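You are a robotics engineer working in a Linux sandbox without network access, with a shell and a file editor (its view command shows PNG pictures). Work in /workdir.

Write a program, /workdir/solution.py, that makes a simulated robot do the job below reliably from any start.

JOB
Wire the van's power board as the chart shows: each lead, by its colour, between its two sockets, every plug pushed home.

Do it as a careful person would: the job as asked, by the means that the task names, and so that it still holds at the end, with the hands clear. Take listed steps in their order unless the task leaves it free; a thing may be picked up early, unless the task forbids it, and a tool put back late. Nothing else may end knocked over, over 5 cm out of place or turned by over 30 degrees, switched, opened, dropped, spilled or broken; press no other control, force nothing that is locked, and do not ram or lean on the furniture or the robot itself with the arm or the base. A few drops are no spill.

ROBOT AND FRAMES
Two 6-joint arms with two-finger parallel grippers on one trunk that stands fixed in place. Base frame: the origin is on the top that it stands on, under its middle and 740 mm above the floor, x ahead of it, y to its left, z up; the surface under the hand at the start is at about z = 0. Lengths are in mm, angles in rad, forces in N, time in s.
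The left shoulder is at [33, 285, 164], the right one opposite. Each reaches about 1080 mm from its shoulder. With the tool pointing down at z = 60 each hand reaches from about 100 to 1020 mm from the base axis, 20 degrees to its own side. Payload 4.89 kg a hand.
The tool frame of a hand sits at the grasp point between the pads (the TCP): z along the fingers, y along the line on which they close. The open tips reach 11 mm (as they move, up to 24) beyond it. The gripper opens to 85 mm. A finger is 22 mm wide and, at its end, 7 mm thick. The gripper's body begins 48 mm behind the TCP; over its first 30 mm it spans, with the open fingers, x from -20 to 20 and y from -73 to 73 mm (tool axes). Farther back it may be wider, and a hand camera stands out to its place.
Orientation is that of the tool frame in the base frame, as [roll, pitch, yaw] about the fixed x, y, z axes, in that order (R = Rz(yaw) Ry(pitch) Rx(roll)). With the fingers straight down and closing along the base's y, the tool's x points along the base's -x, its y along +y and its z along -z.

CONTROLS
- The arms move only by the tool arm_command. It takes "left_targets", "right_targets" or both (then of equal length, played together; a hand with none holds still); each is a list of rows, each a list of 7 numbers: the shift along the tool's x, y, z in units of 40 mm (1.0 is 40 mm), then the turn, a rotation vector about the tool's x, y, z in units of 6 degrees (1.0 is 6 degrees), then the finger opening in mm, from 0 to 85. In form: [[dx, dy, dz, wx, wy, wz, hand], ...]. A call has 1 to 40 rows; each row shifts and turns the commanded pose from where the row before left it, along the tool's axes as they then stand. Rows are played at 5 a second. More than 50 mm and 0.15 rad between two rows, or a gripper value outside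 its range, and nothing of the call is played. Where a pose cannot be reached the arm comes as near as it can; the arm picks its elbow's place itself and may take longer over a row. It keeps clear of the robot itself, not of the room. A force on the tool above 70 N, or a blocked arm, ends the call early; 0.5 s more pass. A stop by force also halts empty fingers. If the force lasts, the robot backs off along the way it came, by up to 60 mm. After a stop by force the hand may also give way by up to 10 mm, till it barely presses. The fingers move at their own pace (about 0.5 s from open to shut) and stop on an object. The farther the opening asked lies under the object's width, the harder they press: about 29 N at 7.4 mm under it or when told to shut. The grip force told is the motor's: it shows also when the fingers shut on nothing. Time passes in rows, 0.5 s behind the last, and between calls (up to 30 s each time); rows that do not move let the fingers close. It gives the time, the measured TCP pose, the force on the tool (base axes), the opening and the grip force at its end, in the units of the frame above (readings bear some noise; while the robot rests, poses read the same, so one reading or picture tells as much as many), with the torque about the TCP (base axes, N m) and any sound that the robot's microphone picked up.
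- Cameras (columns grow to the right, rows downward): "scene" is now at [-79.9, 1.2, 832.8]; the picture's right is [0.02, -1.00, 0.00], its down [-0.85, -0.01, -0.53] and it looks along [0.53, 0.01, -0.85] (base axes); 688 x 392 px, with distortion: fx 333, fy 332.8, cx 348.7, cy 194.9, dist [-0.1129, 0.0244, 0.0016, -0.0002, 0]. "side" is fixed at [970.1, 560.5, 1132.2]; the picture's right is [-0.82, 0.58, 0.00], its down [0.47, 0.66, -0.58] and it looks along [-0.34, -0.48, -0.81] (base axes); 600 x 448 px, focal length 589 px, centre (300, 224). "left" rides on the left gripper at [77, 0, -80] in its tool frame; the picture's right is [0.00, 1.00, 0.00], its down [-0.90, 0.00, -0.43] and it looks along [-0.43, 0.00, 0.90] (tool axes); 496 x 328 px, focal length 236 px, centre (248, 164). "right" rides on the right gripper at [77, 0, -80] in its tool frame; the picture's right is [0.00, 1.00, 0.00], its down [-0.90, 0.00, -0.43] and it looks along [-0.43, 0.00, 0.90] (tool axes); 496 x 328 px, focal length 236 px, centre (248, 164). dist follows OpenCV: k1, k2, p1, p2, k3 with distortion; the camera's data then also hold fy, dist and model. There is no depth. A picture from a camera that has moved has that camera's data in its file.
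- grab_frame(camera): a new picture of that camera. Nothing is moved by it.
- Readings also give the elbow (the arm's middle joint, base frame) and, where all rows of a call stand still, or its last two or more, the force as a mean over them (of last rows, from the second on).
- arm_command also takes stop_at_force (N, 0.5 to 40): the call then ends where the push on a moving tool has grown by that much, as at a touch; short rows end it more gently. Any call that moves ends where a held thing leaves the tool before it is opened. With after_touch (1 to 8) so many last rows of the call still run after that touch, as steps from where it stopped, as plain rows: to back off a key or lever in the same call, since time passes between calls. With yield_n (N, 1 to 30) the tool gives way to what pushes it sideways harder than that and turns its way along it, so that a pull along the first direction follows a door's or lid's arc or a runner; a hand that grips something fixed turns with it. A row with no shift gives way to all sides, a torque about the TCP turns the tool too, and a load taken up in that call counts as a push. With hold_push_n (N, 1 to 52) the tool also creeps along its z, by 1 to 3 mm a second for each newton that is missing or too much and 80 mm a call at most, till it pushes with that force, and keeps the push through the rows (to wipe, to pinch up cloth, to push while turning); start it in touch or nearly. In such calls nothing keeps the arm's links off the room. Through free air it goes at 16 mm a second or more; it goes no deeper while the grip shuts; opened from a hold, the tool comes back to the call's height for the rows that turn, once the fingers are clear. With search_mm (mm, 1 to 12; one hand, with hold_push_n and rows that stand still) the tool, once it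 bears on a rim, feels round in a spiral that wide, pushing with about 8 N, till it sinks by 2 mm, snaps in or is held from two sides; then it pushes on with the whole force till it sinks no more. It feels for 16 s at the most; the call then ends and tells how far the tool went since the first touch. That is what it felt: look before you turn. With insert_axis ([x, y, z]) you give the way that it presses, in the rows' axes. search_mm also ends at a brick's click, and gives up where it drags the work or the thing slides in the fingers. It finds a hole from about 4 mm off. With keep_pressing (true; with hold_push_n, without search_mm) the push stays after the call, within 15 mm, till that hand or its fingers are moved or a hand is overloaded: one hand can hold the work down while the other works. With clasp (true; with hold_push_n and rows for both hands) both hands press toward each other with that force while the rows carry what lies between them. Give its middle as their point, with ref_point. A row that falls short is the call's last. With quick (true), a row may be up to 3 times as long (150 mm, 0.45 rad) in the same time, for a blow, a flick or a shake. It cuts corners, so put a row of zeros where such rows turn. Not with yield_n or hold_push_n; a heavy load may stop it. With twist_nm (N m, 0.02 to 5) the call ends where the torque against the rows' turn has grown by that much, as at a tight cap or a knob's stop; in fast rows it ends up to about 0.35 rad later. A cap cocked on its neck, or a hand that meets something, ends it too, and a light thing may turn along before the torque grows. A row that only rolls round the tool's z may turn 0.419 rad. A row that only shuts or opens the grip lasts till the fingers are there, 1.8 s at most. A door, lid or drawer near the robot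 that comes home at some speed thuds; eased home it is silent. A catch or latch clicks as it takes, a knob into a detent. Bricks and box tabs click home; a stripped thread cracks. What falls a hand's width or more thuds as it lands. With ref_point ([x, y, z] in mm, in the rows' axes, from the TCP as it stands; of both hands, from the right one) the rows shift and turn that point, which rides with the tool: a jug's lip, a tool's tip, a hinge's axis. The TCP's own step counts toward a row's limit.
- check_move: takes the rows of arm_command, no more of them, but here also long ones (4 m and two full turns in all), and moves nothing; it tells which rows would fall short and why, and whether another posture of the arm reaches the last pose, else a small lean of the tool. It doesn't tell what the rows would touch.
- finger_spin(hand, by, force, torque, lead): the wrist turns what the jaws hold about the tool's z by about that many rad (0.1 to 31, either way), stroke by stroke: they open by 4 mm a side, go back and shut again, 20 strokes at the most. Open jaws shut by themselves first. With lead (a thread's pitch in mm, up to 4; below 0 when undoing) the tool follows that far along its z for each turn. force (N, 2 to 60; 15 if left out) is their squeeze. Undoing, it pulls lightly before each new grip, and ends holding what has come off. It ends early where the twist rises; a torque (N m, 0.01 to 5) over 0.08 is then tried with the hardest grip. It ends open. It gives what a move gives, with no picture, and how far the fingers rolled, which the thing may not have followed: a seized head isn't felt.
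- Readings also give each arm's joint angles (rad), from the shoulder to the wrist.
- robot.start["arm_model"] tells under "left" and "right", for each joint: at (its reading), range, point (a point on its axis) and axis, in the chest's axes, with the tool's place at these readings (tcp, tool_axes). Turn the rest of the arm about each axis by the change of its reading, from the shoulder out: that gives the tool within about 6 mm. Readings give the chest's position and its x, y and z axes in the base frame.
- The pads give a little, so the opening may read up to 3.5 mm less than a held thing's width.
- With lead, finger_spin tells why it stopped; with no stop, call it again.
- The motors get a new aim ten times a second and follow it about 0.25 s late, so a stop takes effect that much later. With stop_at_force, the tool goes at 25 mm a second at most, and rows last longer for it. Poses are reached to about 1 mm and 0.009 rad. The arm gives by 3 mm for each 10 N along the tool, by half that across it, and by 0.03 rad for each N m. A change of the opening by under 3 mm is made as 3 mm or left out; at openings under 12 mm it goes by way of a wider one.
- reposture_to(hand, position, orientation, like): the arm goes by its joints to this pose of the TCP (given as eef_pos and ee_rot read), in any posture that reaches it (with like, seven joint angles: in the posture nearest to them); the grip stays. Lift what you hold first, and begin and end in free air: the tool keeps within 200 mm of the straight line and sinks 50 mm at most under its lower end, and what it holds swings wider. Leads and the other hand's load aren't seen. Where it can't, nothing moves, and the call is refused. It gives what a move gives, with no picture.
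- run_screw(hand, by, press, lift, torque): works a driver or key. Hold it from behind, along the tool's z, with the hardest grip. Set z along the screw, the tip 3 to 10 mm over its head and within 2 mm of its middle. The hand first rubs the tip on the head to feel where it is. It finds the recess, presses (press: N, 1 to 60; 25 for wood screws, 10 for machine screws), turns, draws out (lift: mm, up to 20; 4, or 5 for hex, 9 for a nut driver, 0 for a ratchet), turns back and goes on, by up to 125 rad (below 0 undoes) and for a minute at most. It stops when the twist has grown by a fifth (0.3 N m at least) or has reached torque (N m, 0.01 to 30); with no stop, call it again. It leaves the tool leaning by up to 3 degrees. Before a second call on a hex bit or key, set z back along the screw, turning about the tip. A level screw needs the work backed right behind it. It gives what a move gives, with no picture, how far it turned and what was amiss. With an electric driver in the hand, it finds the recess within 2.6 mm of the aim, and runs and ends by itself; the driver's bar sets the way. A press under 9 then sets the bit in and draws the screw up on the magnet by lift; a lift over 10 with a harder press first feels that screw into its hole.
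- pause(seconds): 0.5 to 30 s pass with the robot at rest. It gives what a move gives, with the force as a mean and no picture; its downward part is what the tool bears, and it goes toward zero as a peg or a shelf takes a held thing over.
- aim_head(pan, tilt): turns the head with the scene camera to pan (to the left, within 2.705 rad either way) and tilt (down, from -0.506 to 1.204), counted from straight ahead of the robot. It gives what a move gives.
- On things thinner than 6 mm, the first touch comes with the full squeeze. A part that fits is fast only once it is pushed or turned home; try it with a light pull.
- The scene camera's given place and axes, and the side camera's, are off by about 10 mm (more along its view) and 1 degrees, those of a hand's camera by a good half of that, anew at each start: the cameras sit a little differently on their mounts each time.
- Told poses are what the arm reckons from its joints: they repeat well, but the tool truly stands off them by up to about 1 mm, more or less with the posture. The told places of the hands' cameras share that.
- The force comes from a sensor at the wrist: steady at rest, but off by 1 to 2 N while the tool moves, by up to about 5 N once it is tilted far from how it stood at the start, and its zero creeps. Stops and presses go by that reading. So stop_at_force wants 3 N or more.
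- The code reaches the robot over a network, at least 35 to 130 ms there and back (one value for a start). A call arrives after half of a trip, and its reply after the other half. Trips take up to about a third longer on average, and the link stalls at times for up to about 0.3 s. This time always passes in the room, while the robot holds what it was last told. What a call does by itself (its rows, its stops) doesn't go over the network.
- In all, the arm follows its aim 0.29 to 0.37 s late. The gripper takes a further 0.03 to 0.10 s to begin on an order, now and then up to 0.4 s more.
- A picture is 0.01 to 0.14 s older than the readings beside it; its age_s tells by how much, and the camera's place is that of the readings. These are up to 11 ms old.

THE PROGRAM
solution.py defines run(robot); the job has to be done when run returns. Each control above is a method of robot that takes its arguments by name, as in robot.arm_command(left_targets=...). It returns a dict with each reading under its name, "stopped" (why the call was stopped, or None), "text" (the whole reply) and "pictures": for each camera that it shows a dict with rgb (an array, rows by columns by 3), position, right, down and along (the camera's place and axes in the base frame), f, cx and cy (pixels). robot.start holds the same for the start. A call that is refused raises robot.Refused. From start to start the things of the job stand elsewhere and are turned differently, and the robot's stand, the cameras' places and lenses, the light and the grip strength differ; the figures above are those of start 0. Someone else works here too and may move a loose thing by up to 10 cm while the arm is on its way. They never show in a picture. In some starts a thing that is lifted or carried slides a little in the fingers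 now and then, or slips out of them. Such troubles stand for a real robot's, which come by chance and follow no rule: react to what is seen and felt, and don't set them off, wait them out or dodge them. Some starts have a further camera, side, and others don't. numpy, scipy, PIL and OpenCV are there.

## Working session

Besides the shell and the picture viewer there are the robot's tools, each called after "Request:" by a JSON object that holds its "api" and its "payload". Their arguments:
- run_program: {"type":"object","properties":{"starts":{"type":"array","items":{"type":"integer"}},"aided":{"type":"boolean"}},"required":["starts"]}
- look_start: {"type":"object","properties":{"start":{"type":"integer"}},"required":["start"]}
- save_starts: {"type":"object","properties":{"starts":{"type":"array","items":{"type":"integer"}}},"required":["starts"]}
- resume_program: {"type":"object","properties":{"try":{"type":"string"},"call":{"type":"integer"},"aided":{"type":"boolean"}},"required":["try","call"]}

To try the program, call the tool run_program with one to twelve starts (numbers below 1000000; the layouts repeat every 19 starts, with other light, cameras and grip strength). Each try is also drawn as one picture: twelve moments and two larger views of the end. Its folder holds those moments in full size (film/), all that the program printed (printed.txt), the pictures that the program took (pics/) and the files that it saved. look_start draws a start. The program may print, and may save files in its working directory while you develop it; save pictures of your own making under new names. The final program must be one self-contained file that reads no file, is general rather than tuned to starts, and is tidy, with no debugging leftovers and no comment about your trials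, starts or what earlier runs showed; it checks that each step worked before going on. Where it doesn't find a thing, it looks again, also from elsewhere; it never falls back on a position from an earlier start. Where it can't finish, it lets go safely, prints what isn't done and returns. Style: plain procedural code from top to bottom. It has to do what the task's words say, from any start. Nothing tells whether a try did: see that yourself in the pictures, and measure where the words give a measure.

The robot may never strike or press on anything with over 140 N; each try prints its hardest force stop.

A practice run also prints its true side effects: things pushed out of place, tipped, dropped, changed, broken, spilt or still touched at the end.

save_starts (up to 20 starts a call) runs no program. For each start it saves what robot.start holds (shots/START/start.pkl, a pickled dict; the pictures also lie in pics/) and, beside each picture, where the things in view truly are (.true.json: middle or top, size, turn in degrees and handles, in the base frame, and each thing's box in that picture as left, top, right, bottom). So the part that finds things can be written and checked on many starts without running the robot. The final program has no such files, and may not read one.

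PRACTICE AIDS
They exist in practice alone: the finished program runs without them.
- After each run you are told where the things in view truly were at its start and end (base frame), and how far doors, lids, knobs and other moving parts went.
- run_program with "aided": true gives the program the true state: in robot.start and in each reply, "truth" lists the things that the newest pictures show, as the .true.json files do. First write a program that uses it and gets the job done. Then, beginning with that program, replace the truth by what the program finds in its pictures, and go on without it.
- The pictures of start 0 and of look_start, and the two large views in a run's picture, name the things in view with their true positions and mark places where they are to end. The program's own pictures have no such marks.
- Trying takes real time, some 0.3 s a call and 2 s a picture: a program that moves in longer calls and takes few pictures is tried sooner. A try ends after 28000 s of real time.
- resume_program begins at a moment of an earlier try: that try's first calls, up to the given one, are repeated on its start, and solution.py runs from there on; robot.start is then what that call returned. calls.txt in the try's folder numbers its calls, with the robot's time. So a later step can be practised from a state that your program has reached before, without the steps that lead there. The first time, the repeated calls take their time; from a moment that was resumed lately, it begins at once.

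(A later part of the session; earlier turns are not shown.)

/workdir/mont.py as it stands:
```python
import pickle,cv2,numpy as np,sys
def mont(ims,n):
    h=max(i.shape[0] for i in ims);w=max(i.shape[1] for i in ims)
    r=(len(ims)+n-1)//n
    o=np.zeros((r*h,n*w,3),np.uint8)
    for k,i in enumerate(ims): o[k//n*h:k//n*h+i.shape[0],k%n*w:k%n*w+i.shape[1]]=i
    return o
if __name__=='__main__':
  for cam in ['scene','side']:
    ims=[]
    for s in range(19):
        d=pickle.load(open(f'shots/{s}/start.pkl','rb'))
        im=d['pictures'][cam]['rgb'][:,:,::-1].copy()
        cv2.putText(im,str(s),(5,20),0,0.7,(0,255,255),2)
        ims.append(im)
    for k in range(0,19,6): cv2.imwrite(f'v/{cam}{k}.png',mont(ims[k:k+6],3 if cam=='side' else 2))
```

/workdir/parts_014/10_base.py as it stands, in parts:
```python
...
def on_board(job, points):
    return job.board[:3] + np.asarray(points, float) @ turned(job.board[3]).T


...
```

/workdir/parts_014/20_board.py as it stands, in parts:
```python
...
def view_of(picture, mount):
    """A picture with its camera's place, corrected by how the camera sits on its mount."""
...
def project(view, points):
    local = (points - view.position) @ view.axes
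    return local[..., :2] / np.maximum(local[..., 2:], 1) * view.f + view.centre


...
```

```bash
cd /workdir && cat parts/20_board.py parts/30_chart.py parts/40_plugs.py
```

```text
# ---------------------------------------------------------------- pictures

def view_of(picture, mount):
    """A picture with its camera's place, corrected by how the camera sits on its mount."""
    axes = np.column_stack([picture["right"], picture["down"], picture["along"]])
    return SimpleNamespace(
        picture=picture, rgb=picture["rgb"], f=picture["f"],
        centre=np.array([picture["cx"], picture["cy"]]) - 0.5,
        position=picture["position"] + axes @ mount[:3],
        axes=axes @ Rotation.from_rotvec(mount[3:]).as_matrix())


def look(job, hand):
    return view_of(job.robot.grab_frame(camera=hand)["pictures"][hand], job.mount[hand])


def look_from(job, hand, poses):
    """A view from the first of the poses that the hand can get to, or None."""
    for pose in poses:
        if find_way(job, {hand: pose}):
            travel(job, {hand: pose})
            return look(job, hand)
    return None


def project(view, points):
    local = (points - view.position) @ view.axes
    return local[..., :2] / np.maximum(local[..., 2:], 1) * view.f + view.centre


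def sample(image, pixels):
    """The image's values at a two-dimensional array of pixel places."""
    return cv2.remap(image, np.clip(pixels, -9, 9999).astype(np.float32), None, cv2.INTER_LINEAR)


def level_grid(middle, half_x, half_y, step):
    xs, ys = (np.arange(-half, half + step / 2, step) for half in (half_x, half_y))
    return middle + np.stack(np.meshgrid(xs, ys, [0.0], indexing="ij"), -1)[:, :, 0]


def peak(scores):
    return np.unravel_index(np.argmax(scores), scores.shape)


# ---------------------------------------------------------------- the board

def ring_scores(view, middle, half_x, half_y, step):
    """How much each place of a level grid looks like a socket's two rings."""
    radius = np.linalg.norm(level_grid(0, 10, 10, step), axis=2)
    blur = max(0.7, 0.8 * np.linalg.norm(middle - view.position) / view.f)
    rings = sum(np.exp(-((radius - r) / blur) ** 2) for r in RING_RADII).astype(np.float32)
    grid = level_grid(middle, half_x + 10, half_y + 10, step)
    flat = sample(view.rgb.min(axis=2).astype(np.float32), project(view, grid))
    rings -= rings.mean()
    variance = cv2.blur(flat ** 2, rings.shape) - cv2.blur(flat, rings.shape) ** 2
    scores = cv2.filter2D(flat, -1, rings / (rings.std() * rings.size)) / np.sqrt(variance + 30)
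    rim = len(rings) // 2
    return scores[rim:-rim, rim:-rim]


def board_in(view):
    """The rough (x, y, z, yaw) of the board from the pattern of its sockets, or None."""
    low = np.array([s for s in SOCKETS.values() if s[2] < 50], float)
    middle = np.array([500.0, 0.0, low[:, 2].mean()])
    scores = cv2.dilate(ring_scores(view, middle, 400, 600, 1.0), np.ones((5, 5)))
    scores = cv2.GaussianBlur(np.maximum(scores, 0) ** 2, (0, 0), 1)[::2, ::2]
    places = level_grid(middle * (1, 1, 0), 400, 600, 2.0)
    best, board = 0.2, None
    for yaw in np.arange(-60, 60, 1.5) * DEG:
        shifts = np.rint((low @ turned(yaw).T)[:, :2] / 2).astype(int)
        total = sum(np.roll(scores, -shift, axis=(0, 1)) for shift in shifts) / len(low)
        if total.max() > best:
            best, board = total.max(), np.r_[places[peak(total)], yaw]
    return board


def rings_in(job, view, reach):
    """The sockets that show within reach of where they should be, as (name, pixel)."""
    step, slack = 0.25, 12
    places = {name: on_board(job, socket) for name, socket in SOCKETS.items()}
    scores = {name: ring_scores(view, place, reach, reach, step) for name, place in places.items()}
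    together = sum(np.maximum(s, 0) ** 3 for s in scores.values())
    row, column = peak(cv2.GaussianBlur(together, (0, 0), 4))
    window = np.s_[max(row - slack, 0):row + slack, max(column - slack, 0):column + slack]
    offsets = level_grid(0, reach, reach, step)[window]
    return [(name, project(view, places[name] + offsets[peak(s[window])]))
            for name, s in scores.items() if s[window].max() > 0.55]


def fit_board_and_mounts(job, pictures):
    """Fit the board's place and both cameras' mounts to the sockets in (hand, picture) pairs."""
    def misfit(values, seen):
        job.board, job.mount = values[:4], dict(zip(HANDS, values[4:].reshape(2, 6)))
        errors = [values[2:3] / 5, values[4:] / np.tile([25, 25, 25, 0.05, 0.05, 0.05], 2)]
        for (hand, picture), rings in zip(pictures, seen):
            if rings:
                places = on_board(job, [SOCKETS[name] for name, _ in rings])
                pixels = project(view_of(picture, job.mount[hand]), places)
                errors.append((pixels - [pixel for _, pixel in rings]).ravel())
        return np.concatenate(errors)

    for reach in (30, 10, 4):
        seen = [rings_in(job, view_of(p, job.mount[hand]), reach) for hand, p in pictures]
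        fit = least_squares(misfit, np.r_[job.board, job.mount["left"], job.mount["right"]],
                            args=(seen,), loss="soft_l1", f_scale=0.5, x_scale="jac")
        errors = misfit(fit.x, seen)
    good = [hand for (hand, _), rings in zip(pictures, seen) if len(rings) >= 6]
    return all(good.count(hand) >= 3 for hand in HANDS) and np.median(np.abs(errors)) < 0.4


# ---------------------------------------------------------------- the chart

def on_chart(chart, board_points):
    """Where the chart's plan shows points of the board."""
    x, y = board_points[..., 0], board_points[..., 1]
    on_sheet = PLAN_MIDDLE + PLAN_SCALE * np.stack([y, -x, 0 * x], -1)
    return np.r_[chart[:2], 0] + on_sheet @ chart_axes(chart).T


def chart_in(view):
    """The (x, y, yaw) of the chart's foot from the pale boxes of its plan, or None."""
    plan = level_grid(np.array([5.0, 0.0, 0.0]), 168, 178, 11.0).reshape(-1, 3)
    inside = [box_distance(plan, (x0, y0, 0), (x1, y1, 0)) == 0
              for x0, x1, y0, y1, _ in [PLATE, *MODULES]]
    pale = (~inside[0] | np.any(inside[1:], axis=0)).astype(float)
    rgb = view.rgb.astype(np.float32)
    paleness = np.clip(rgb[..., 2] / (rgb[..., 0] + 30), 0.2, 0.9)
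    chart = np.array([280.0, 0.0, 0.0])
    for spread, counts, blur in (((90, 250, 0.3), (16, 84, 13), 2.5),
                                 ((16, 10, 0.08), (17, 11, 17), 1.0)):
        image, best = cv2.GaussianBlur(paleness, (0, 0), blur), -1.0
        xs, ys, yaws = (np.linspace(c - s, c + s, n) for c, s, n in zip(chart, spread, counts))
        for x, yaw in itertools.product(xs, yaws):
            points = on_chart(np.array([x, 0, yaw]), plan) + ys[:, None, None] * level(np.pi / 2)
            values = sample(image, project(view, points))
            match = values @ (pale - pale.mean()) / (values.std(axis=1) + 1e-3)
            if match.max() > best:
                best, chart = match.max(), np.array([x, ys[match.argmax()], yaw])
    return chart if best > 0.45 * pale.std() * pale.size else None


def wiring_in(view, chart):
    """The two sockets of each colour from the dots on the chart's plan, or None."""
    dots = np.array(list(SOCKETS.values()))[:, None] + level_grid(0, 3, 3, 3.0).reshape(-1, 3)
    boxes = np.vstack([level_grid(np.array([x0 + x1, y0 + y1, 0]) / 2, 24, 30, 6.0)
                       for x0, x1, y0, y1, _ in MODULES])
    paper = np.median(sample(view.rgb, project(view, on_chart(chart, boxes))), axis=(0, 1))
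    inks = np.median(sample(view.rgb, project(view, on_chart(chart, dots))), axis=1) / paper
    hue, saturation, _ = cv2.cvtColor(inks[None].astype(np.float32), cv2.COLOR_RGB2HSV)[0].T
    wiring = {colour: [] for colour in COLOURS}
    for name, h, s in zip(SOCKETS, hue, saturation):
        nearest = min(HUES, key=lambda colour: abs(wrap((HUES[colour][0] - h) * DEG)))
        wiring[nearest if s > 0.25 else "white"].append(name)
    return wiring if all(len(names) == 2 for names in wiring.values()) else None


def find_board(job):
    for hand, y in itertools.product(HANDS, (20, 150)):
        travel(job, {h: rest_pose(job, h) for h in HANDS})
        target = np.array([490, SIDE[hand] * y, 40])
        view = look_from(job, hand, [viewing_pose(target, 380, np.pi, 15 * DEG)])
        job.board = board_in(view) if view else None
        if job.board is not None:
            return [(hand, view.picture)]
    raise Trouble("the board was not found")


def read_chart(job):
    for distance, hand in itertools.product((400, 360), HANDS):
        travel(job, {OTHER[hand]: rest_pose(job, OTHER[hand])})
        target = np.array([210, job.chart[1], 130])
        view = look_from(job, hand, [viewing_pose(target, distance, np.pi + SIDE[hand] * turn * DEG,
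                                                  55 * DEG) for turn in (15, 25, 35)])
        chart = chart_in(view) if view else None
        if chart is not None:
            job.chart, job.wiring = chart, wiring_in(view, chart)
            if job.wiring:
                job.chart_doubt = 0.0
                return
    raise Trouble("the chart could not be read")


def survey(job):
    """Find the board, calibrate both hand cameras on it and read the chart."""
    pictures = find_board(job)
    for distance in (270, 230, 300):
        for hand in HANDS:
            travel(job, {OTHER[hand]: rest_pose(job, OTHER[hand])})
            target = on_board(job, (0, 0, 40))
            for turn, tilts in ((90, (45, 35, 25)), (0, (5, -5)), (-90, (-15, -5))):
                view = look_from(job, hand, [
                    viewing_pose(target, distance, np.pi + SIDE[hand] * turn * DEG, tilt * DEG)
                    for tilt in tilts])
                pictures += [(hand, view.picture)] if view else []
        if fit_board_and_mounts(job, pictures):
            return read_chart(job)
    raise Trouble("the sockets could not be measured")


# ---------------------------------------------------------------- finding plugs

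def tint_map(rgb, colour):
    """How well each pixel, lit or in shade, agrees with a lead's colour: 0 to 1."""
    smooth = cv2.GaussianBlur(rgb.astype(np.float32), (0, 0), 0.6)
    hue, saturation, value = cv2.split(cv2.cvtColor(smooth, cv2.COLOR_RGB2HSV))
    if colour == "white":
        return np.clip((0.4 - saturation) / 0.15, 0, 1) * np.clip((value - 15) / 30, 0, 1)
    (middle, width), least = HUES[colour], 0.45 if colour in ("red", "orange", "yellow") else 0.3
    off = np.abs((hue - middle + 180) % 360 - 180)
    return (np.clip(4 - 3.5 * off / width, 0, 1) * np.clip((saturation - least) / 0.2, 0, 1)
            * np.clip((value - 8) / 16, 0, 1))


def plug_outline(view, centres, axes, grow):
    """Pixels round the outlines of plugs, grown by so many pixels."""
    flank = [(along, PLUG_RADIUS, 0) for along in np.linspace(-12, 12, 7)]
    sleeve = [(-20, 3.7, 0), (-23, 3.1, 0), (-28, 1.8, 0)]
    front = [(BODY_HALF, 6.2, angle) for angle in (0.7, 1.05, 1.4)]
    back = [(-BODY_HALF, 6.2, -angle) for angle in (0.45, 0.65)]
    along, radius, angle = np.array(flank + sleeve + front + back).T
    sight = centres - view.position
    grow = (grow * (sight @ view.axes[:, 2]) / view.f)[:, None]
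    along = along + grow * np.sign(angle)
    radius = np.maximum(radius + grow * (angle == 0), 0)
    across = unit(np.cross(axes, sight))
    bulge = np.cross(across, axes) * -np.sign(np.sum(axes * sight, axis=1))[:, None]
    spine = (centres[:, None] + along[..., None] * axes[:, None]
             + (radius * np.sin(angle))[..., None] * bulge[:, None])
    half = (radius * np.cos(angle))[..., None] * across[:, None]
    return project(view, np.concatenate([spine + half, spine - half], axis=1))


def plug_layers(views, colour):
    """For each view an image of two colour channels, brightness and the lead's tint."""
    layers = []
    for view in views:
        red, green, blue = cv2.split(np.log(cv2.GaussianBlur(view.rgb + np.float32(25), (0, 0), 0.6)))
        layers.append(np.dstack([red - green, green - blue, (red + green + blue) / 3,
                                 tint_map(view.rgb, colour)]))
    return layers


def plug_scores(views, layers, centres, axes, reach):
    """For each view and plug: how much of its outline is an edge with the right colour inside."""
    scores = []
    for view, layer in zip(views, layers):
        core, inner, outer = (sample(layer, plug_outline(view, centres, axes, grow))
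                              for grow in (-reach - 1, -reach, reach))
        edge = np.linalg.norm((inner - outer)[..., :3], axis=2)
        uneven = np.linalg.norm(core[..., :2] - core[..., :2].mean(axis=1, keepdims=True), axis=2)
        right = core[..., 3] / (1 + uneven ** 2)
        scores.append(np.mean(right * edge / (edge + 0.2), axis=1))
    return np.array(scores)


def refine_plug(views, layers, centre, axis, freedom, spread=1.0):
    """Fit a plug's outline by a shrinking random search, within the span of the rows of freedom."""
    random = np.random.default_rng(0)
    for size in spread * np.geomspace(2.5, 0.25, 12):
        noise = random.normal(size=(2, 200, len(freedom))) @ freedom
        centres, axes = centre + size * noise[0], unit(axis + 0.06 * size * noise[1])
        scores = plug_scores(views, layers, centres, axes, np.clip(size, 0.9, 2.0))
        best = np.argsort(scores.sum(axis=0))[-12:]
        centre, axis = centres[best].mean(axis=0), unit(axes[best].mean(axis=0))
    scores = plug_scores(views, layers, centre[None], axis[None], 1.3)[:, 0]
    return SimpleNamespace(centre=centre, axis=axis, scores=scores, score=scores.mean())


def tinted(views, layers, places):
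    """Those of the places that have the lead's colour in all views."""
    for view, layer in zip(views, layers):
        pixels = project(view, places).T[::-1]
        places = places[ndimage.map_coordinates(cv2.blur(layer[..., 3], (5, 5)), pixels, order=1) > 0.5]
    return places


def search_plugs(views, layers, centres, axes, freedom, count):
    """Up to count plugs near the given centres and axes, the best first."""
    if not len(centres):
        return []
    scores = np.hstack([
        [plug_scores(views, layers, part, np.tile(axis, (len(part), 1)), 2.0).sum(axis=0) for axis in axes]
        for part in np.array_split(centres, len(centres) // 2000 + 1)])
    plugs = []
    while len(plugs) < count and scores.max() > 0:
        which, where = peak(scores)
        plugs.append(refine_plug(views, layers, centres[where], axes[which], freedom))
        scores[:, np.linalg.norm(centres - centres[where], axis=1) < 13] = 0
    return sorted(plugs, key=lambda plug: -plug.score)


def bright_spots(view):
    """Pixels of things as narrow as a plug that are paler than what lies round them."""
    grey = cv2.GaussianBlur(view.rgb.min(axis=2).astype(np.float32), (0, 0), 0.8)
    width = int(24 * view.f / view.position[2]) | 1
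    round_about = cv2.morphologyEx(grey, cv2.MORPH_OPEN, np.ones((width, width)))
    return grey > 1.06 * round_about + 10


def lying_plugs(job, view, colour, middle, reach, least=0.55):
    """Plugs of a colour that lie flat on the table within reach of a place."""
    centres = level_grid(np.r_[middle[:2], PLUG_RADIUS], reach, reach, 2.5).reshape(-1, 3)
    centres = centres[board_distance(job, centres) > 5]
    if colour == "white":
        solid = ndimage.binary_erosion(bright_spots(view), iterations=2)
        centres = centres[ndimage.map_coordinates(solid, project(view, centres).T[::-1], order=0)]
    axes = [level(bearing) for bearing in np.arange(0, 360, 12) * DEG]
    layers = plug_layers([view], colour)
    plugs = search_plugs([view], layers, tinted([view], layers, centres), axes, np.eye(3)[:2], 4)
    return [plug for plug in plugs if plug.score > max(least, plugs[0].score - 0.1)]


def clutter(view, plug):
    """The share of the fingers' room beside a lying plug that leads take up."""
    room = np.vstack([level_grid(np.array([0, side, -3]), 16, 4, 1.0) for side in (-16, 16)])
    pixels = project(view, plug.centre + room @ turned(bearing_of(plug.axis)).T)
    grey = sample(view.rgb.min(axis=2), pixels)
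    tints = [sample(tint_map(view.rgb, colour), pixels) for colour in HUES]
    return np.max([grey > 1.2 * np.median(grey) + 10, *tints], axis=0).mean()


def hanging_plug(views, colour, middle, reach):
    """The plug of a colour that all views show hanging at one place near a middle, or None."""
    layer = level_grid(middle, reach, reach, 3.0).reshape(-1, 3)
    centres = np.vstack([layer + height * UP for height in np.arange(-reach / 2, reach, 3.0)])
    layers = plug_layers(views, colour)
    leans = [-UP, *(unit(0.4 * level(bearing) - UP) for bearing in np.arange(0, 360, 60) * DEG)]
    plugs = search_plugs(views, layers, tinted(views, layers, centres), leans, np.eye(3), 3)
    return next((plug for plug in plugs if plug.scores.min() > 0.35), None)


def held_plug(job, hand, views):
    """The plug in a hand, from the views of that hand and of the other one, or None."""
    (tcp, axes), grip = measured_frame(job, hand), job.held[hand]
    layers = plug_layers(views, job.colour)
    side = np.sign((views[1].position - tcp) @ axes[:, 1])
    finger = np.array(list(itertools.product((-13, 13), (6 * side, 16 * side), (-50, 26))))
    hidden = np.zeros(layers[1].shape[:2], np.float32)
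    cv2.fillConvexPoly(hidden, cv2.convexHull(np.int32(project(views[1], tcp + finger @ axes.T))), 1)
    may_be_plug = np.maximum(hidden, layers[1][..., 3])
    layers[1][hidden > 0, 3] = 0
    centres = tcp + (grip.centre + level_grid(0, 15, 15, 1.5).reshape(-1, 3)[:, (0, 2, 1)]) @ axes.T
    leans = [axes @ level(grip.angle + lean)[[0, 2, 1]] for lean in np.arange(-36, 37, 6) * DEG]
    for plug in search_plugs(views, layers, centres, leans, np.eye(3), 3):
        spine = plug.centre + np.linspace(-BODY_HALF, BODY_HALF, 12)[None, :, None] * plug.axis
        if plug.score > 0.2 and sample(may_be_plug, project(views[1], spine)).mean() > 0.7:
            return plug
    return None
```

```bash
cd /workdir && cat parts/50_leads.py; cat sw.py lg.py stats.py zs.py; ls runs; cat e2.py
```

```text
# ---------------------------------------------------------------- picking a lead up

def grip_on(job, hand, plug):
    """How a plug lies in the plane of a hand's fingers."""
    tcp, axes = measured_frame(job, hand)
    x, _, z = plug.axis @ axes
    return SimpleNamespace(centre=(plug.centre - tcp) @ axes * (1, 0, 1),
                           angle=np.pi / 2 - np.arctan2(x, z), misses=0)


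def grasp(job, hand, pose, plug):
    """Go straight to a pose and take the plug there, or else nudge aside what is in the way."""
    before, opening = job.pose[hand], job.opening[hand]
    touched = move(job, {hand: pose}, step=10, stop_at_force=10)
    blocked = np.linalg.norm((job.pose[hand] - pose)[:3]) > 3
    if touched and not blocked:
        move(job, {hand: shifted(job.pose[hand], unit((before - pose)[:3]))})
    if blocked or not 11.5 < set_fingers(job, hand, 0) < 15.2:
        set_fingers(job, hand, opening + 18)
        move(job, {hand: before}, step=10)
        raise Trouble("the fingers met something" if blocked else "the fingers missed the plug")
    job.held[hand] = grip_on(job, hand, plug)


def check_grips(job):
    lost = [hand for hand in job.held if job.reading[hand + "_gripper_width"] < 2]
    for hand in lost:
        del job.held[hand]
    if lost:
        raise Trouble("a plug slipped out of the fingers")


def lift_clear(job, hand):
    """Rise to carrying height, stepping aside wherever a cable holds the hand back."""
    for swing in (np.pi, np.pi / 2, -np.pi / 2, 0):
        low = job.pose[hand]
        if low[2] > CARRY_HEIGHT - 1 or not move(job, {hand: raised(low)}, step=10, stop_at_force=6):
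            return
        eased = raised(low, job.pose[hand][2] - 30)
        move(job, {hand: eased}, step=10)
        aside = {hand: shifted(eased, 50 * level(eased[3] + swing))}
        if way_is_clear(job, [aside]):
            move(job, aside, step=10, stop_at_force=6)
    raise Trouble("the hand is caught in a cable")


def nearer_first(job, place):
    return HANDS if place[1] > job.board[1] else HANDS[::-1]


def make_room_for(job, hand, place):
    """Park the other hand, farther off if this one is to work on its side of the table."""
    other = OTHER[hand]
    spots = [shifted(rest_pose(job, other), (-back, SIDE[other] * out, up))
             for back, out, up in ((0, 0, 0), (130, 130, 120), (170, 80, 160), (170, 30, 200))]
    if abs(spots[0][1] - place[1]) < 200:
        spots = spots[1:] + spots[:1]
    travel(job, {other: next((spot for spot in spots if find_way(job, {other: spot})), job.pose[other])})


def look_down(job, target, distance):
    """A view of a place on the table from above, or None."""
    for hand in nearer_first(job, target):
        make_room_for(job, hand, target)
        job.opening[hand] = 85
        view = look_from(job, hand, [
            viewing_pose(target, distance, np.pi + SIDE[hand] * turn * DEG, tilt * DEG)
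            for tilt, turn in itertools.product((15, 0, 30, -15), (90, 60, 120, 30, 0, -45, -90))])
        if view:
            return view
    return None


def survey_table(job, outs):
    views = [look_down(job, on_board(job, (x, side * out, 0)), 260)
             for side, out, x in itertools.product((1, -1), outs, (-80, 90))]
    job.overviews = [view for view in views if view]


def find_lead(job):
    """The plugs of the lead on the table, from a fresh close view, each with its clutter."""
    for outs in ((), (280,), (220, 400)):
        if outs:
            survey_table(job, outs)
        seen = [plug for view in job.overviews
                for plug in lying_plugs(job, view, job.colour, view.position, 260)]
        for rough in sorted(seen, key=lambda plug: -plug.score)[:2 if outs else 1]:
            view = look_down(job, rough.centre, 190)
            plugs = lying_plugs(job, view, job.colour, rough.centre, 130) if view else []
            for plug in plugs:
                plug.clutter = clutter(view, plug)
            if plugs:
                return plugs
    raise Trouble("the lead was not found")


def picking_pose(plug, turn, angle):
    """The pose that takes a lying plug at an angle to the tool's x; from pi on, from the pin's side."""
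    flip = np.pi * (angle > np.pi / 2)
    tilt = angle - flip
    return np.r_[plug.centre[:2], 1 + 11 * abs(np.sin(tilt)), bearing_of(plug.axis) + turn + flip, tilt]


def plan_pick(job, plugs):
    """The best way to pick one of the plugs: (hand, plug, turn off its axis, angle)."""
    options = []
    for hand, plug, turn, (rank, angle) in itertools.product(
            HANDS, plugs, np.array([0, 10, -10, 25, -25]) * DEG,
            enumerate(np.array([60, 30, 0, -20, 180, 210, 225]) * DEG)):
        pose = picking_pose(plug, turn, angle)
        if all(clearance(job, {hand: raised(pose, height)}) > 1 for height in (0, 100, CARRY_HEIGHT)):
            far = hand != nearer_first(job, plug.centre)[0]
            cost = rank + 7 * far + 15 * abs(turn) + 100 * plug.clutter + job.random.random()
            options.append((cost, (hand, plug, turn, angle)))
    if not options:
        raise Trouble("the plugs are out of reach")
    return min(options, key=lambda option: option[0])[1]


def pick_up(job):
    hand, plug, turn, angle = plan_pick(job, find_lead(job))
    make_room_for(job, hand, plug.centre)
    job.opening[hand] = 85
    travel(job, {hand: shifted(picking_pose(plug, turn, angle), 30 * UP)})
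    plugs = lying_plugs(job, look(job, hand), job.colour, plug.centre, 8, least=0.42)
    if not plugs or plugs[0].axis @ plug.axis < 0.97:
        raise Trouble("the plug is no longer where it was")
    pose = picking_pose(plugs[0], turn, angle)
    set_fingers(job, hand, (24 if plug.clutter < 0.05 else 19) + 20 * abs(turn))
    move(job, {hand: shifted(pose, 22 * UP)})
    grasp(job, hand, pose, plugs[0])


# ---------------------------------------------------------------- taking the second plug

def holding_pose(job, holder, spot, yaw):
    """The holder's pose that lets the free plug hang at a spot."""
    grip = job.held[holder]
    rise = np.arcsin(np.sin(grip.angle - PLUG_TILT))
    arch = rise + np.pi / 2
    ahead = -SLEEVE_END * np.cos(rise) + CABLE_BEND * (1 - np.cos(arch))
    ahead *= 1 if grip.angle < 120 * DEG else -1
    drop = CABLE_LENGTH + CABLE_BEND * (np.sin(arch) - arch) - SLEEVE_END * (1 - np.sin(rise))
    return pose_with(grip.centre, spot + ahead * level(yaw) + drop * UP, yaw, PLUG_TILT)


def facing_pose(place, yaw, back, above=0):
    return np.r_[place + back * level(yaw) + above * UP, yaw, PLUG_TILT]


def side_looks(spot, yaw):
    return [facing_pose(spot, yaw + swing * DEG, 70, 55) for swing in (-30, 30)]


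def plan_hang(job, holder):
    """A spot beside the board where both hands can work: (spot, holder's pose, taker's yaw)."""
    taker, near = OTHER[holder], SIDE[nearer_first(job, job.pose[holder])[0]]
    for side, out, height, turn, x in itertools.product(
            (near, -near), (250, 210), (210, 170, 130), np.array([90, 65, 40]) * DEG, (0, -50, 50)):
        spot, yaw = on_board(job, (x, side * out, height)), np.pi - SIDE[taker] * max(turn, 70 * DEG)
        top = holding_pose(job, holder, spot, np.pi - SIDE[holder] * turn)
        if all(clearance(job, {holder: top, taker: pose}) > 6
               for pose in [facing_pose(spot, yaw, -20), *side_looks(spot, yaw)]):
            return spot, top, yaw
    raise Trouble("there is no room to hand the lead over")


def hoist(job, holder, top):
    """Raise the lead off its place before carrying it to the pose where it is to hang."""
    make_room_for(job, holder, job.pose[holder])
    here = job.pose[holder]
    for share, angles in itertools.product((0, 0.5, 1), (here[3:], (here[3], 0), top[3:])):
        high = {holder: np.r_[here[:2] + share * (top - here)[:2], top[2], angles]}
        if way_is_clear(job, [high]):
            move(job, high, step=35, eased=True)
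            break
    check_grips(job)
    travel(job, {holder: top}, step=35, eased=True)
    check_grips(job)


def carry_side_by_side(job):
    for x, turn in itertools.product((0, -40), (80, 60, 40)):
        goals = {hand: np.r_[on_board(job, (x, SIDE[hand] * 100, 340)),
                             np.pi - SIDE[hand] * turn * DEG, PLUG_TILT] for hand in HANDS}
        if way_is_clear(job, [goals]):
            move(job, goals, step=30)
            break
    check_grips(job)


def backed(pose):
    return shifted(pose, 25 * level(pose[3]))


def taking_pose(job, taker, plug, yaw):
    """The pose that takes a hanging plug, which may lean, at the best angle for plugging it in."""
    options = []
    for swing, tilt in itertools.product(np.arange(-30, 31, 15) * DEG, np.arange(-63, -20, 3) * DEG):
        pose = np.r_[plug.centre, yaw + swing, tilt]
        if all(clearance(job, {**job.pose, taker: p}) > 1 for p in (pose, backed(pose))):
            x, y, z = plug.axis @ tool_frame(pose)[1]
            options.append((abs(np.arctan2(z, x) - PICK_TILT) + 0.3 * abs(y) + 0.15 * abs(swing), pose))
    if not options:
        raise Trouble("the hanging plug is out of reach")
    return min(options, key=lambda option: option[0])[1]


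def take_free_plug(job):
    """Lift the lead till its free plug hangs, and take that with the other hand."""
    holder, = job.held
    taker = OTHER[holder]
    spot, top, yaw = plan_hang(job, holder)
    if np.linalg.norm((top - job.pose[holder])[:3]) > 5:
        hoist(job, holder, top)
    job.opening[taker] = 85
    views = [view for view in (look_from(job, taker, [pose]) for pose in side_looks(spot, yaw)) if view]
    check_grips(job)
    plug = hanging_plug(views, job.colour, spot, 70) if len(views) > 1 else None
    if plug is None:
        raise Trouble("the hanging plug was not found")
    job.opening[taker] = 44
    travel(job, {taker: backed(taking_pose(job, taker, plug, yaw))})
    plug = hanging_plug([*views, look(job, taker)], job.colour, plug.centre, 6)
    if plug is None:
        raise Trouble("the hanging plug has moved")
    grasp(job, taker, np.r_[plug.centre, job.pose[taker][3:]], plug)
    carry_side_by_side(job)


def let_hang(job, hand):
    """Let go of one plug so that it hangs from the other hand, to be taken anew."""
    carry_side_by_side(job)
    spot, top, yaw = plan_hang(job, OTHER[hand])
    above = 25 + 50 * (1 - np.sin(job.held[hand].angle - PLUG_TILT))
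    travel(job, {OTHER[hand]: top, hand: facing_pose(spot, yaw, 25, above)}, step=30)
    check_grips(job)
    del job.held[hand]
    set_fingers(job, hand, 85)
    move(job, {hand: facing_pose(spot, yaw, 80, above + 20)}, step=20)


exec(open('load.py').read())
rows=[]
for r,n in zip(sys.argv[1::2],sys.argv[2::2]):
    ims=[]
    for s in pickle.load(open(f'runs/{r}/shots.pkl','rb')):
        job=SimpleNamespace(**s['job']);v=view_of(s['pic'],job.mount[s['cam']]);P=on_board(job,SOCKETS[n]);c=project(v,P)
        if np.linalg.norm(P-v.position)>215: continue
        im=cv2.resize(cv2.getRectSubPix(v.rgb[:,:,::-1].copy(),(140,100),(float(c[0]),float(c[1])+10)),(350,250),interpolation=cv2.INTER_CUBIC)
        ims.append((255*(im[::-1,::-1]/255.)**.7).astype(np.uint8))
    rows.append(ims[:5])
k=max(map(len,rows))
cv2.imwrite('v/a.png',np.vstack([np.hstack(r+[0*r[0]]*(k-len(r))) for r in rows]))
import sys,re
L=open(sys.argv[1]+'/log.txt').read().splitlines()
a,b=(int(sys.argv[2]),int(sys.argv[3])) if len(sys.argv)>2 else (0,9999)
out=[];cur=None
for l in L:
    m=re.match(r'\[c(\d+) t(\d+)\] (.*)',l)
    if not m or not a<=int(m[1])<=b: continue
    t=m[3].strip()
    if t.startswith('push'):
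        v=[float(x) for x in re.findall(r'-?\d+\.?\d*',t)]
        if cur is None: cur=len(out); out.append('    push')
        out[cur]+=f' {-v[2]:.1f}/{v[5]:.0f}'; last=v
    elif t.startswith('heard') and cur is not None: out[cur]+=' '+t[7:]
    else:
        if cur is not None: out[cur]+=f' lat {last[0]},{last[1]} Flat {last[3]},{last[4]}'
        cur=None
        if 'measure_grip' in t or 'STOP stopped in row 5' in t: continue
        out.append(f'c{m[1]} '+re.sub(r'\s+',' ',t)[:140])
print('\n'.join(out))
import sys,re,numpy as np
for d in sys.argv[1:]:
    L=open(d+'/log.txt').read().splitlines(); out=[];F=[];g=0
    for l in L:
        t=l.split('] ',1)[-1].strip()
        if t.startswith('grasp') and 'width 1' in t: g=t.split()[4]
        if t.startswith('plug_in'): out.append(t.split()[2][0]+t.split()[3]+':'); F=[]
        elif t.startswith('push'): F.append(float(re.findall(r'-?\d+\.?\d*',t)[5]))
        elif t.startswith('heard: snap'): out[-1]+='%d'%max(F[-4:] or [0])
        elif t.startswith('heard'): out.append('<'+t[7:]+'>')
        elif t.startswith('out '): out[-1]+='o'
        elif t.startswith('press_on'): out[-1]+='S'; F=[]
        elif t.startswith('let_hang'): out.append('H')
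        elif t.startswith('unplug'): out.append('U')
        elif t.startswith('adopt'): out[-1]+='m'
        elif t.startswith('!!'): out.append('!'+l[2:l.index(' ')])
    print(d[5:],'grip',g,' '.join(out),L[-1])
# when did plugged plugs leave their seats (truth)
exec(open('load.py').read())
for d in sorted(glob.glob(sys.argv[1])):
    S=pickle.load(open(d+'/shots.pkl','rb'));last={};o=[]
    for i,s in enumerate(S):
        job=SimpleNamespace(**s['job'])
        for n,c in job.plugged.items():
            for t in s['truth'] or []:
                if t['name']==c+' plug' and np.linalg.norm((t['centre']-on_board(job,SOCKETS[n]))[:2])<8:
                    dz=t['centre'][2]-SOCKETS[n][2]-15-(SOCKETS[n][2]>60);st=dz>=2 or t.get('tilt',0)>5
                    if st!=last.get(n,(False,0))[0]: o.append(f"{n} dz{dz:.0f} t{t.get('tilt')} c{last.get(n,(0,0))[1]}-{s['call']}")
                    last[n]=(st,s['call'])
    print(d[5:],' | '.join(o))
002_start1
003_start0
004_start0
005_start1
005_start13
005_start14
005_start16
005_start4
005_start5
005_start6
005_start7
005_start8
005_start9
006_start14
006_start5
006_start8
007_start0
007_start7
007_start8
008_start0
009_start0
010_start13
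011_start13
011_start16
011_start8
012_start0
012_start13
012_start16
012_start2
012_start5
012_start7
012_start8
013_start8
014_start1
014_start13
014_start16
014_start17
014_start3
014_start4
014_start6
014_start7
014_start8
014_start9
015_start9
016_start3
017_start16

def _run(robot):
    job=new_job(robot); survey(job); log(job.chart/[1,1,DEG],job.board)
    h='right'
    for y,tilt in ((-400,0),(-280,0),(-400,40)):
        move(job,{k:rest_pose(job,k) for k in HANDS})
        for x in range(480,900,20):
            p=np.r_[x,y,60,np.pi/2,tilt*DEG]
            st=move(job,{h:p},step=30 if x==480 else 10)
            q=job.reading[h+'_joint angles']; sd=SIDE[h]; pan=-sd*q[0]
            a=job.base[h]+138*level(pan-sd*np.pi/2); pts=a+np.linspace(0,400,200)[:,None]*(np.sin(q[1])*level(pan)+np.cos(q[1])*UP)
            loc=(pts-np.r_[job.chart[:2],0])@chart_axes(job.chart)
            d=box_distance(loc,(-210,0,-4),(210,306,0)); err=np.linalg.norm(measured_frame(job,h)[0]-tool_frame(p)[0])
            if d.min()<62: log(x,y,q[:2],d.min().round(),loc[d.argmin()],err.round(1))
            if st or err>4: break
        move(job,{h:np.r_[480,y,100,np.pi/2,0]})
```

```bash
cd /workdir && ls runs/014_start3 runs/014_start3/film; cat load.py show.py; python stats.py runs/014*; python zs.py 'runs/014*'
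```

```text
runs/014_start3:
calls.txt
film
film.png
log.txt
pics
printed.txt
shots.pkl
solution.py
states.pkl

runs/014_start3/film:
00_0s.png
01_44s.png
02_92s.png
03_130s.png
04_190s.png
05_271s.png
06_374s.png
07_514s.png
08_709s.png
09_829s.png
10_977s.png
11_1113s.png
import glob,pickle,time,json,sys
for f in sorted(glob.glob('/workdir/parts/*.py')): exec(open(f).read())
np.set_printoptions(suppress=True,precision=2,linewidth=200)
from mont import mont
def J(s): return new_job(SimpleNamespace(start=pickle.load(open(f'/workdir/shots/{s%19}/start.pkl','rb'))))
import pickle,cv2,sys
from mont import mont
S=pickle.load(open(sys.argv[1]+'/shots.pkl','rb'))
idx=eval(sys.argv[2]) if len(sys.argv)>2 else range(len(S))
ims=[]
for i in idx:
    s=S[i];im=cv2.resize(s['pic']['rgb'][:,:,::-1],(496,328),interpolation=cv2.INTER_AREA)
    cv2.putText(im,f"{i} {s['cam']} {s['tag']}",(4,14),0,.5,(0,255,255),1);ims.append(im)
cv2.imwrite('v/a.png',mont(ims,int(sys.argv[3]) if len(sys.argv)>3 else 4))
014_start1 grip 30.7 lE:S19 rMETER:13 H rC:8 lPHONE:12 rD:9 lPUMP:19 lSOLAR:9 rCHARGE:19 rA:S37 lLAMP:12 rB:10 lFAN:11 lIN:11 rLOAD:9 !541 [c541 t1057] END real 1784
014_start13 grip 32.9 lE:S19 rMETER:9 H rC:13 lPHONE:9 H rD:10 lPUMP:15 !274 H !304 lSOLAR:21 rCHARGE:16 H !394 !405 !416 !427 !438 H rA:14 lLAMP:12 rB:9 lFAN:19 lIN:18 rLOAD:15 !643 [c643 t1130] END real 1885
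014_start16 grip 39.2 lE:12 rMETER:11 H !125 rC:12 lPHONE:10 H rD:20 lPUMP:10 H lSOLAR:14 rCHARGE:17 H rA:9 lLAMP:19 rB:22 lFAN:13 lIN:23 rLOAD:11 !555 [c555 t1100] END real 1822
014_start17 grip 35.9 lE:20 rMETER:17 H rC:10 lPHONE:15 H rD:15 lPUMP:14 !262 lSOLAR:19 rCHARGE:10 H rA:15 lLAMP:16 rB:11 lFAN:8 lIN:22 rLOAD:8 !544 [c544 t1020] END real 1731
014_start3 grip 26.3 lE:S21 rMETER:17 rC:S19 lPHONE:13 rD:11 lPUMP:9 H lSOLAR:S17 rCHARGE:S20 rA:S18 lLAMP:15 rB:S16 lFAN:12 lIN:12 rLOAD:15 !586 [c586 t1113] END real 1875
014_start4 grip 30.9 lE:14 rMETER:17 H !124 rC:S17 lPHONE:17 H rD:14 lPUMP:S20 H !310 lSOLAR:S22 rCHARGE:9 H rA:9 lLAMP:S19 rB:11 lFAN:S17 lIN:13 rLOAD:9 !613 [c613 t1149] END real 1910
014_start6 grip 42.2 lE:17 rMETER:23 H rC:20 lPHONE:18 rD:10 lPUMP:14 lSOLAR:20 rCHARGE:13 !317 rA:26 lLAMP:12 rB:15 lFAN:16 H lIN:13 rLOAD:11 !536 [c536 t1057] END real 1725
014_start7 grip 32.9 lE:18 rMETER:S25 rC:14 lPHONE:o14 rD:19 lPUMP:S24 lSOLAR:S22 rCHARGE:13 rA:11 lLAMP:9 rB:16 lFAN: !458 U <pop> H rB:17 lFAN:18 lIN:10 rLOAD:10 !607 [c607 t1164] END real 1933
014_start8 grip 24.5 lE:15 rMETER:S20 rC:S18 lPHONE:12 H rD:S13 lPUMP:S16 lSOLAR:10 rCHARGE:11 rA:9 lLAMP:S18 rB:S18 lFAN:12 lIN:S12 rLOAD:11 !585 [c585 t1067] END real 1839
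014_start9 grip 39.3 lE:16 rMETER:9 rC:12 lPHONE:14 rD:11 lPUMP:11 H lSOLAR:22 rCHARGE:19 rA:S23 lLAMP:13 rB:21 lFAN:16 lIN:17 rLOAD:11 !531 [c531 t1000] END real 1659
014_start1 A dz2 t4 c0-385
014_start13 
014_start16 IN dz2 t4 c0-526
014_start17 
014_start3 A dz2 t4 c0-415
014_start4 
014_start6 A dz2 t4 c0-368
014_start7 
014_start8 
014_start9 SOLAR dz2 t5 c0-287 | A dz3 t4 c0-372
```

View /workdir/v/a.png

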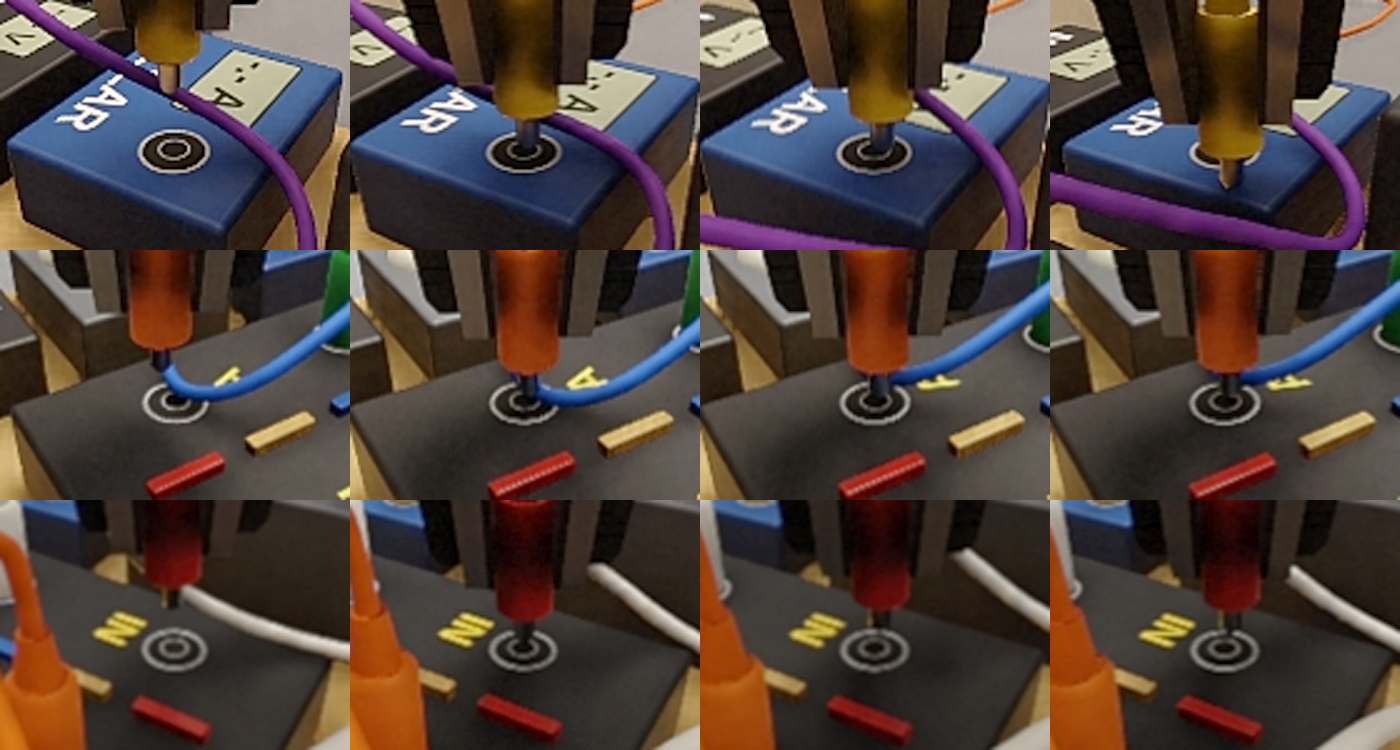

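View /workdir/runs/014_start3/film.png

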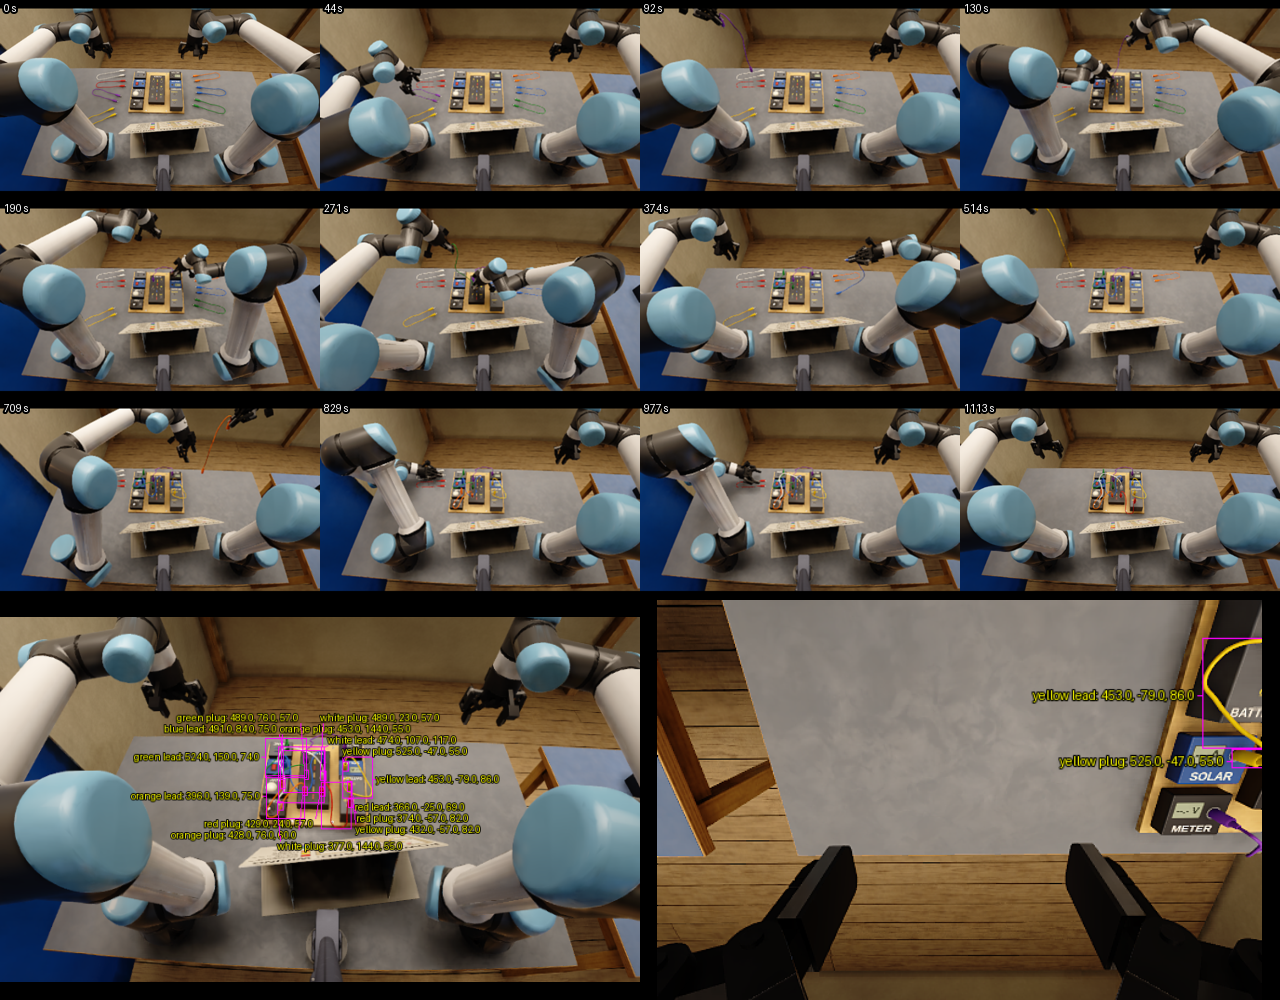

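```bash
cd /workdir && cat > ends.py <<'E'
# last two shots (check_board) of runs -> v/a.png
exec(open('load.py').read())
ims=[]
k=int(sys.argv[1])
for d in sys.argv[2:]:
    S=pickle.load(open(d+'/shots.pkl','rb'))
    for s in S[-k:]:
        job=SimpleNamespace(**s['job']);v=view_of(s['pic'],job.mount[s['cam']]);c=project(v,on_board(job,(0,0,60)))
        im=cv2.resize(cv2.getRectSubPix(v.rgb[:,:,::-1].copy(),(330,280),(float(c[0]),float(c[1]))),None,fx=1.4,fy=1.4,interpolation=cv2.INTER_CUBIC)
        cv2.putText(im,d[5:],(4,14),0,.5,(0,255,255),1);ims.append(im)
cv2.imwrite('v/a.png',mont(ims,4))
E
python ends.py 1 runs/014_start{1,3,4,6,7,9,16,17}
```

```text
(no output)
```

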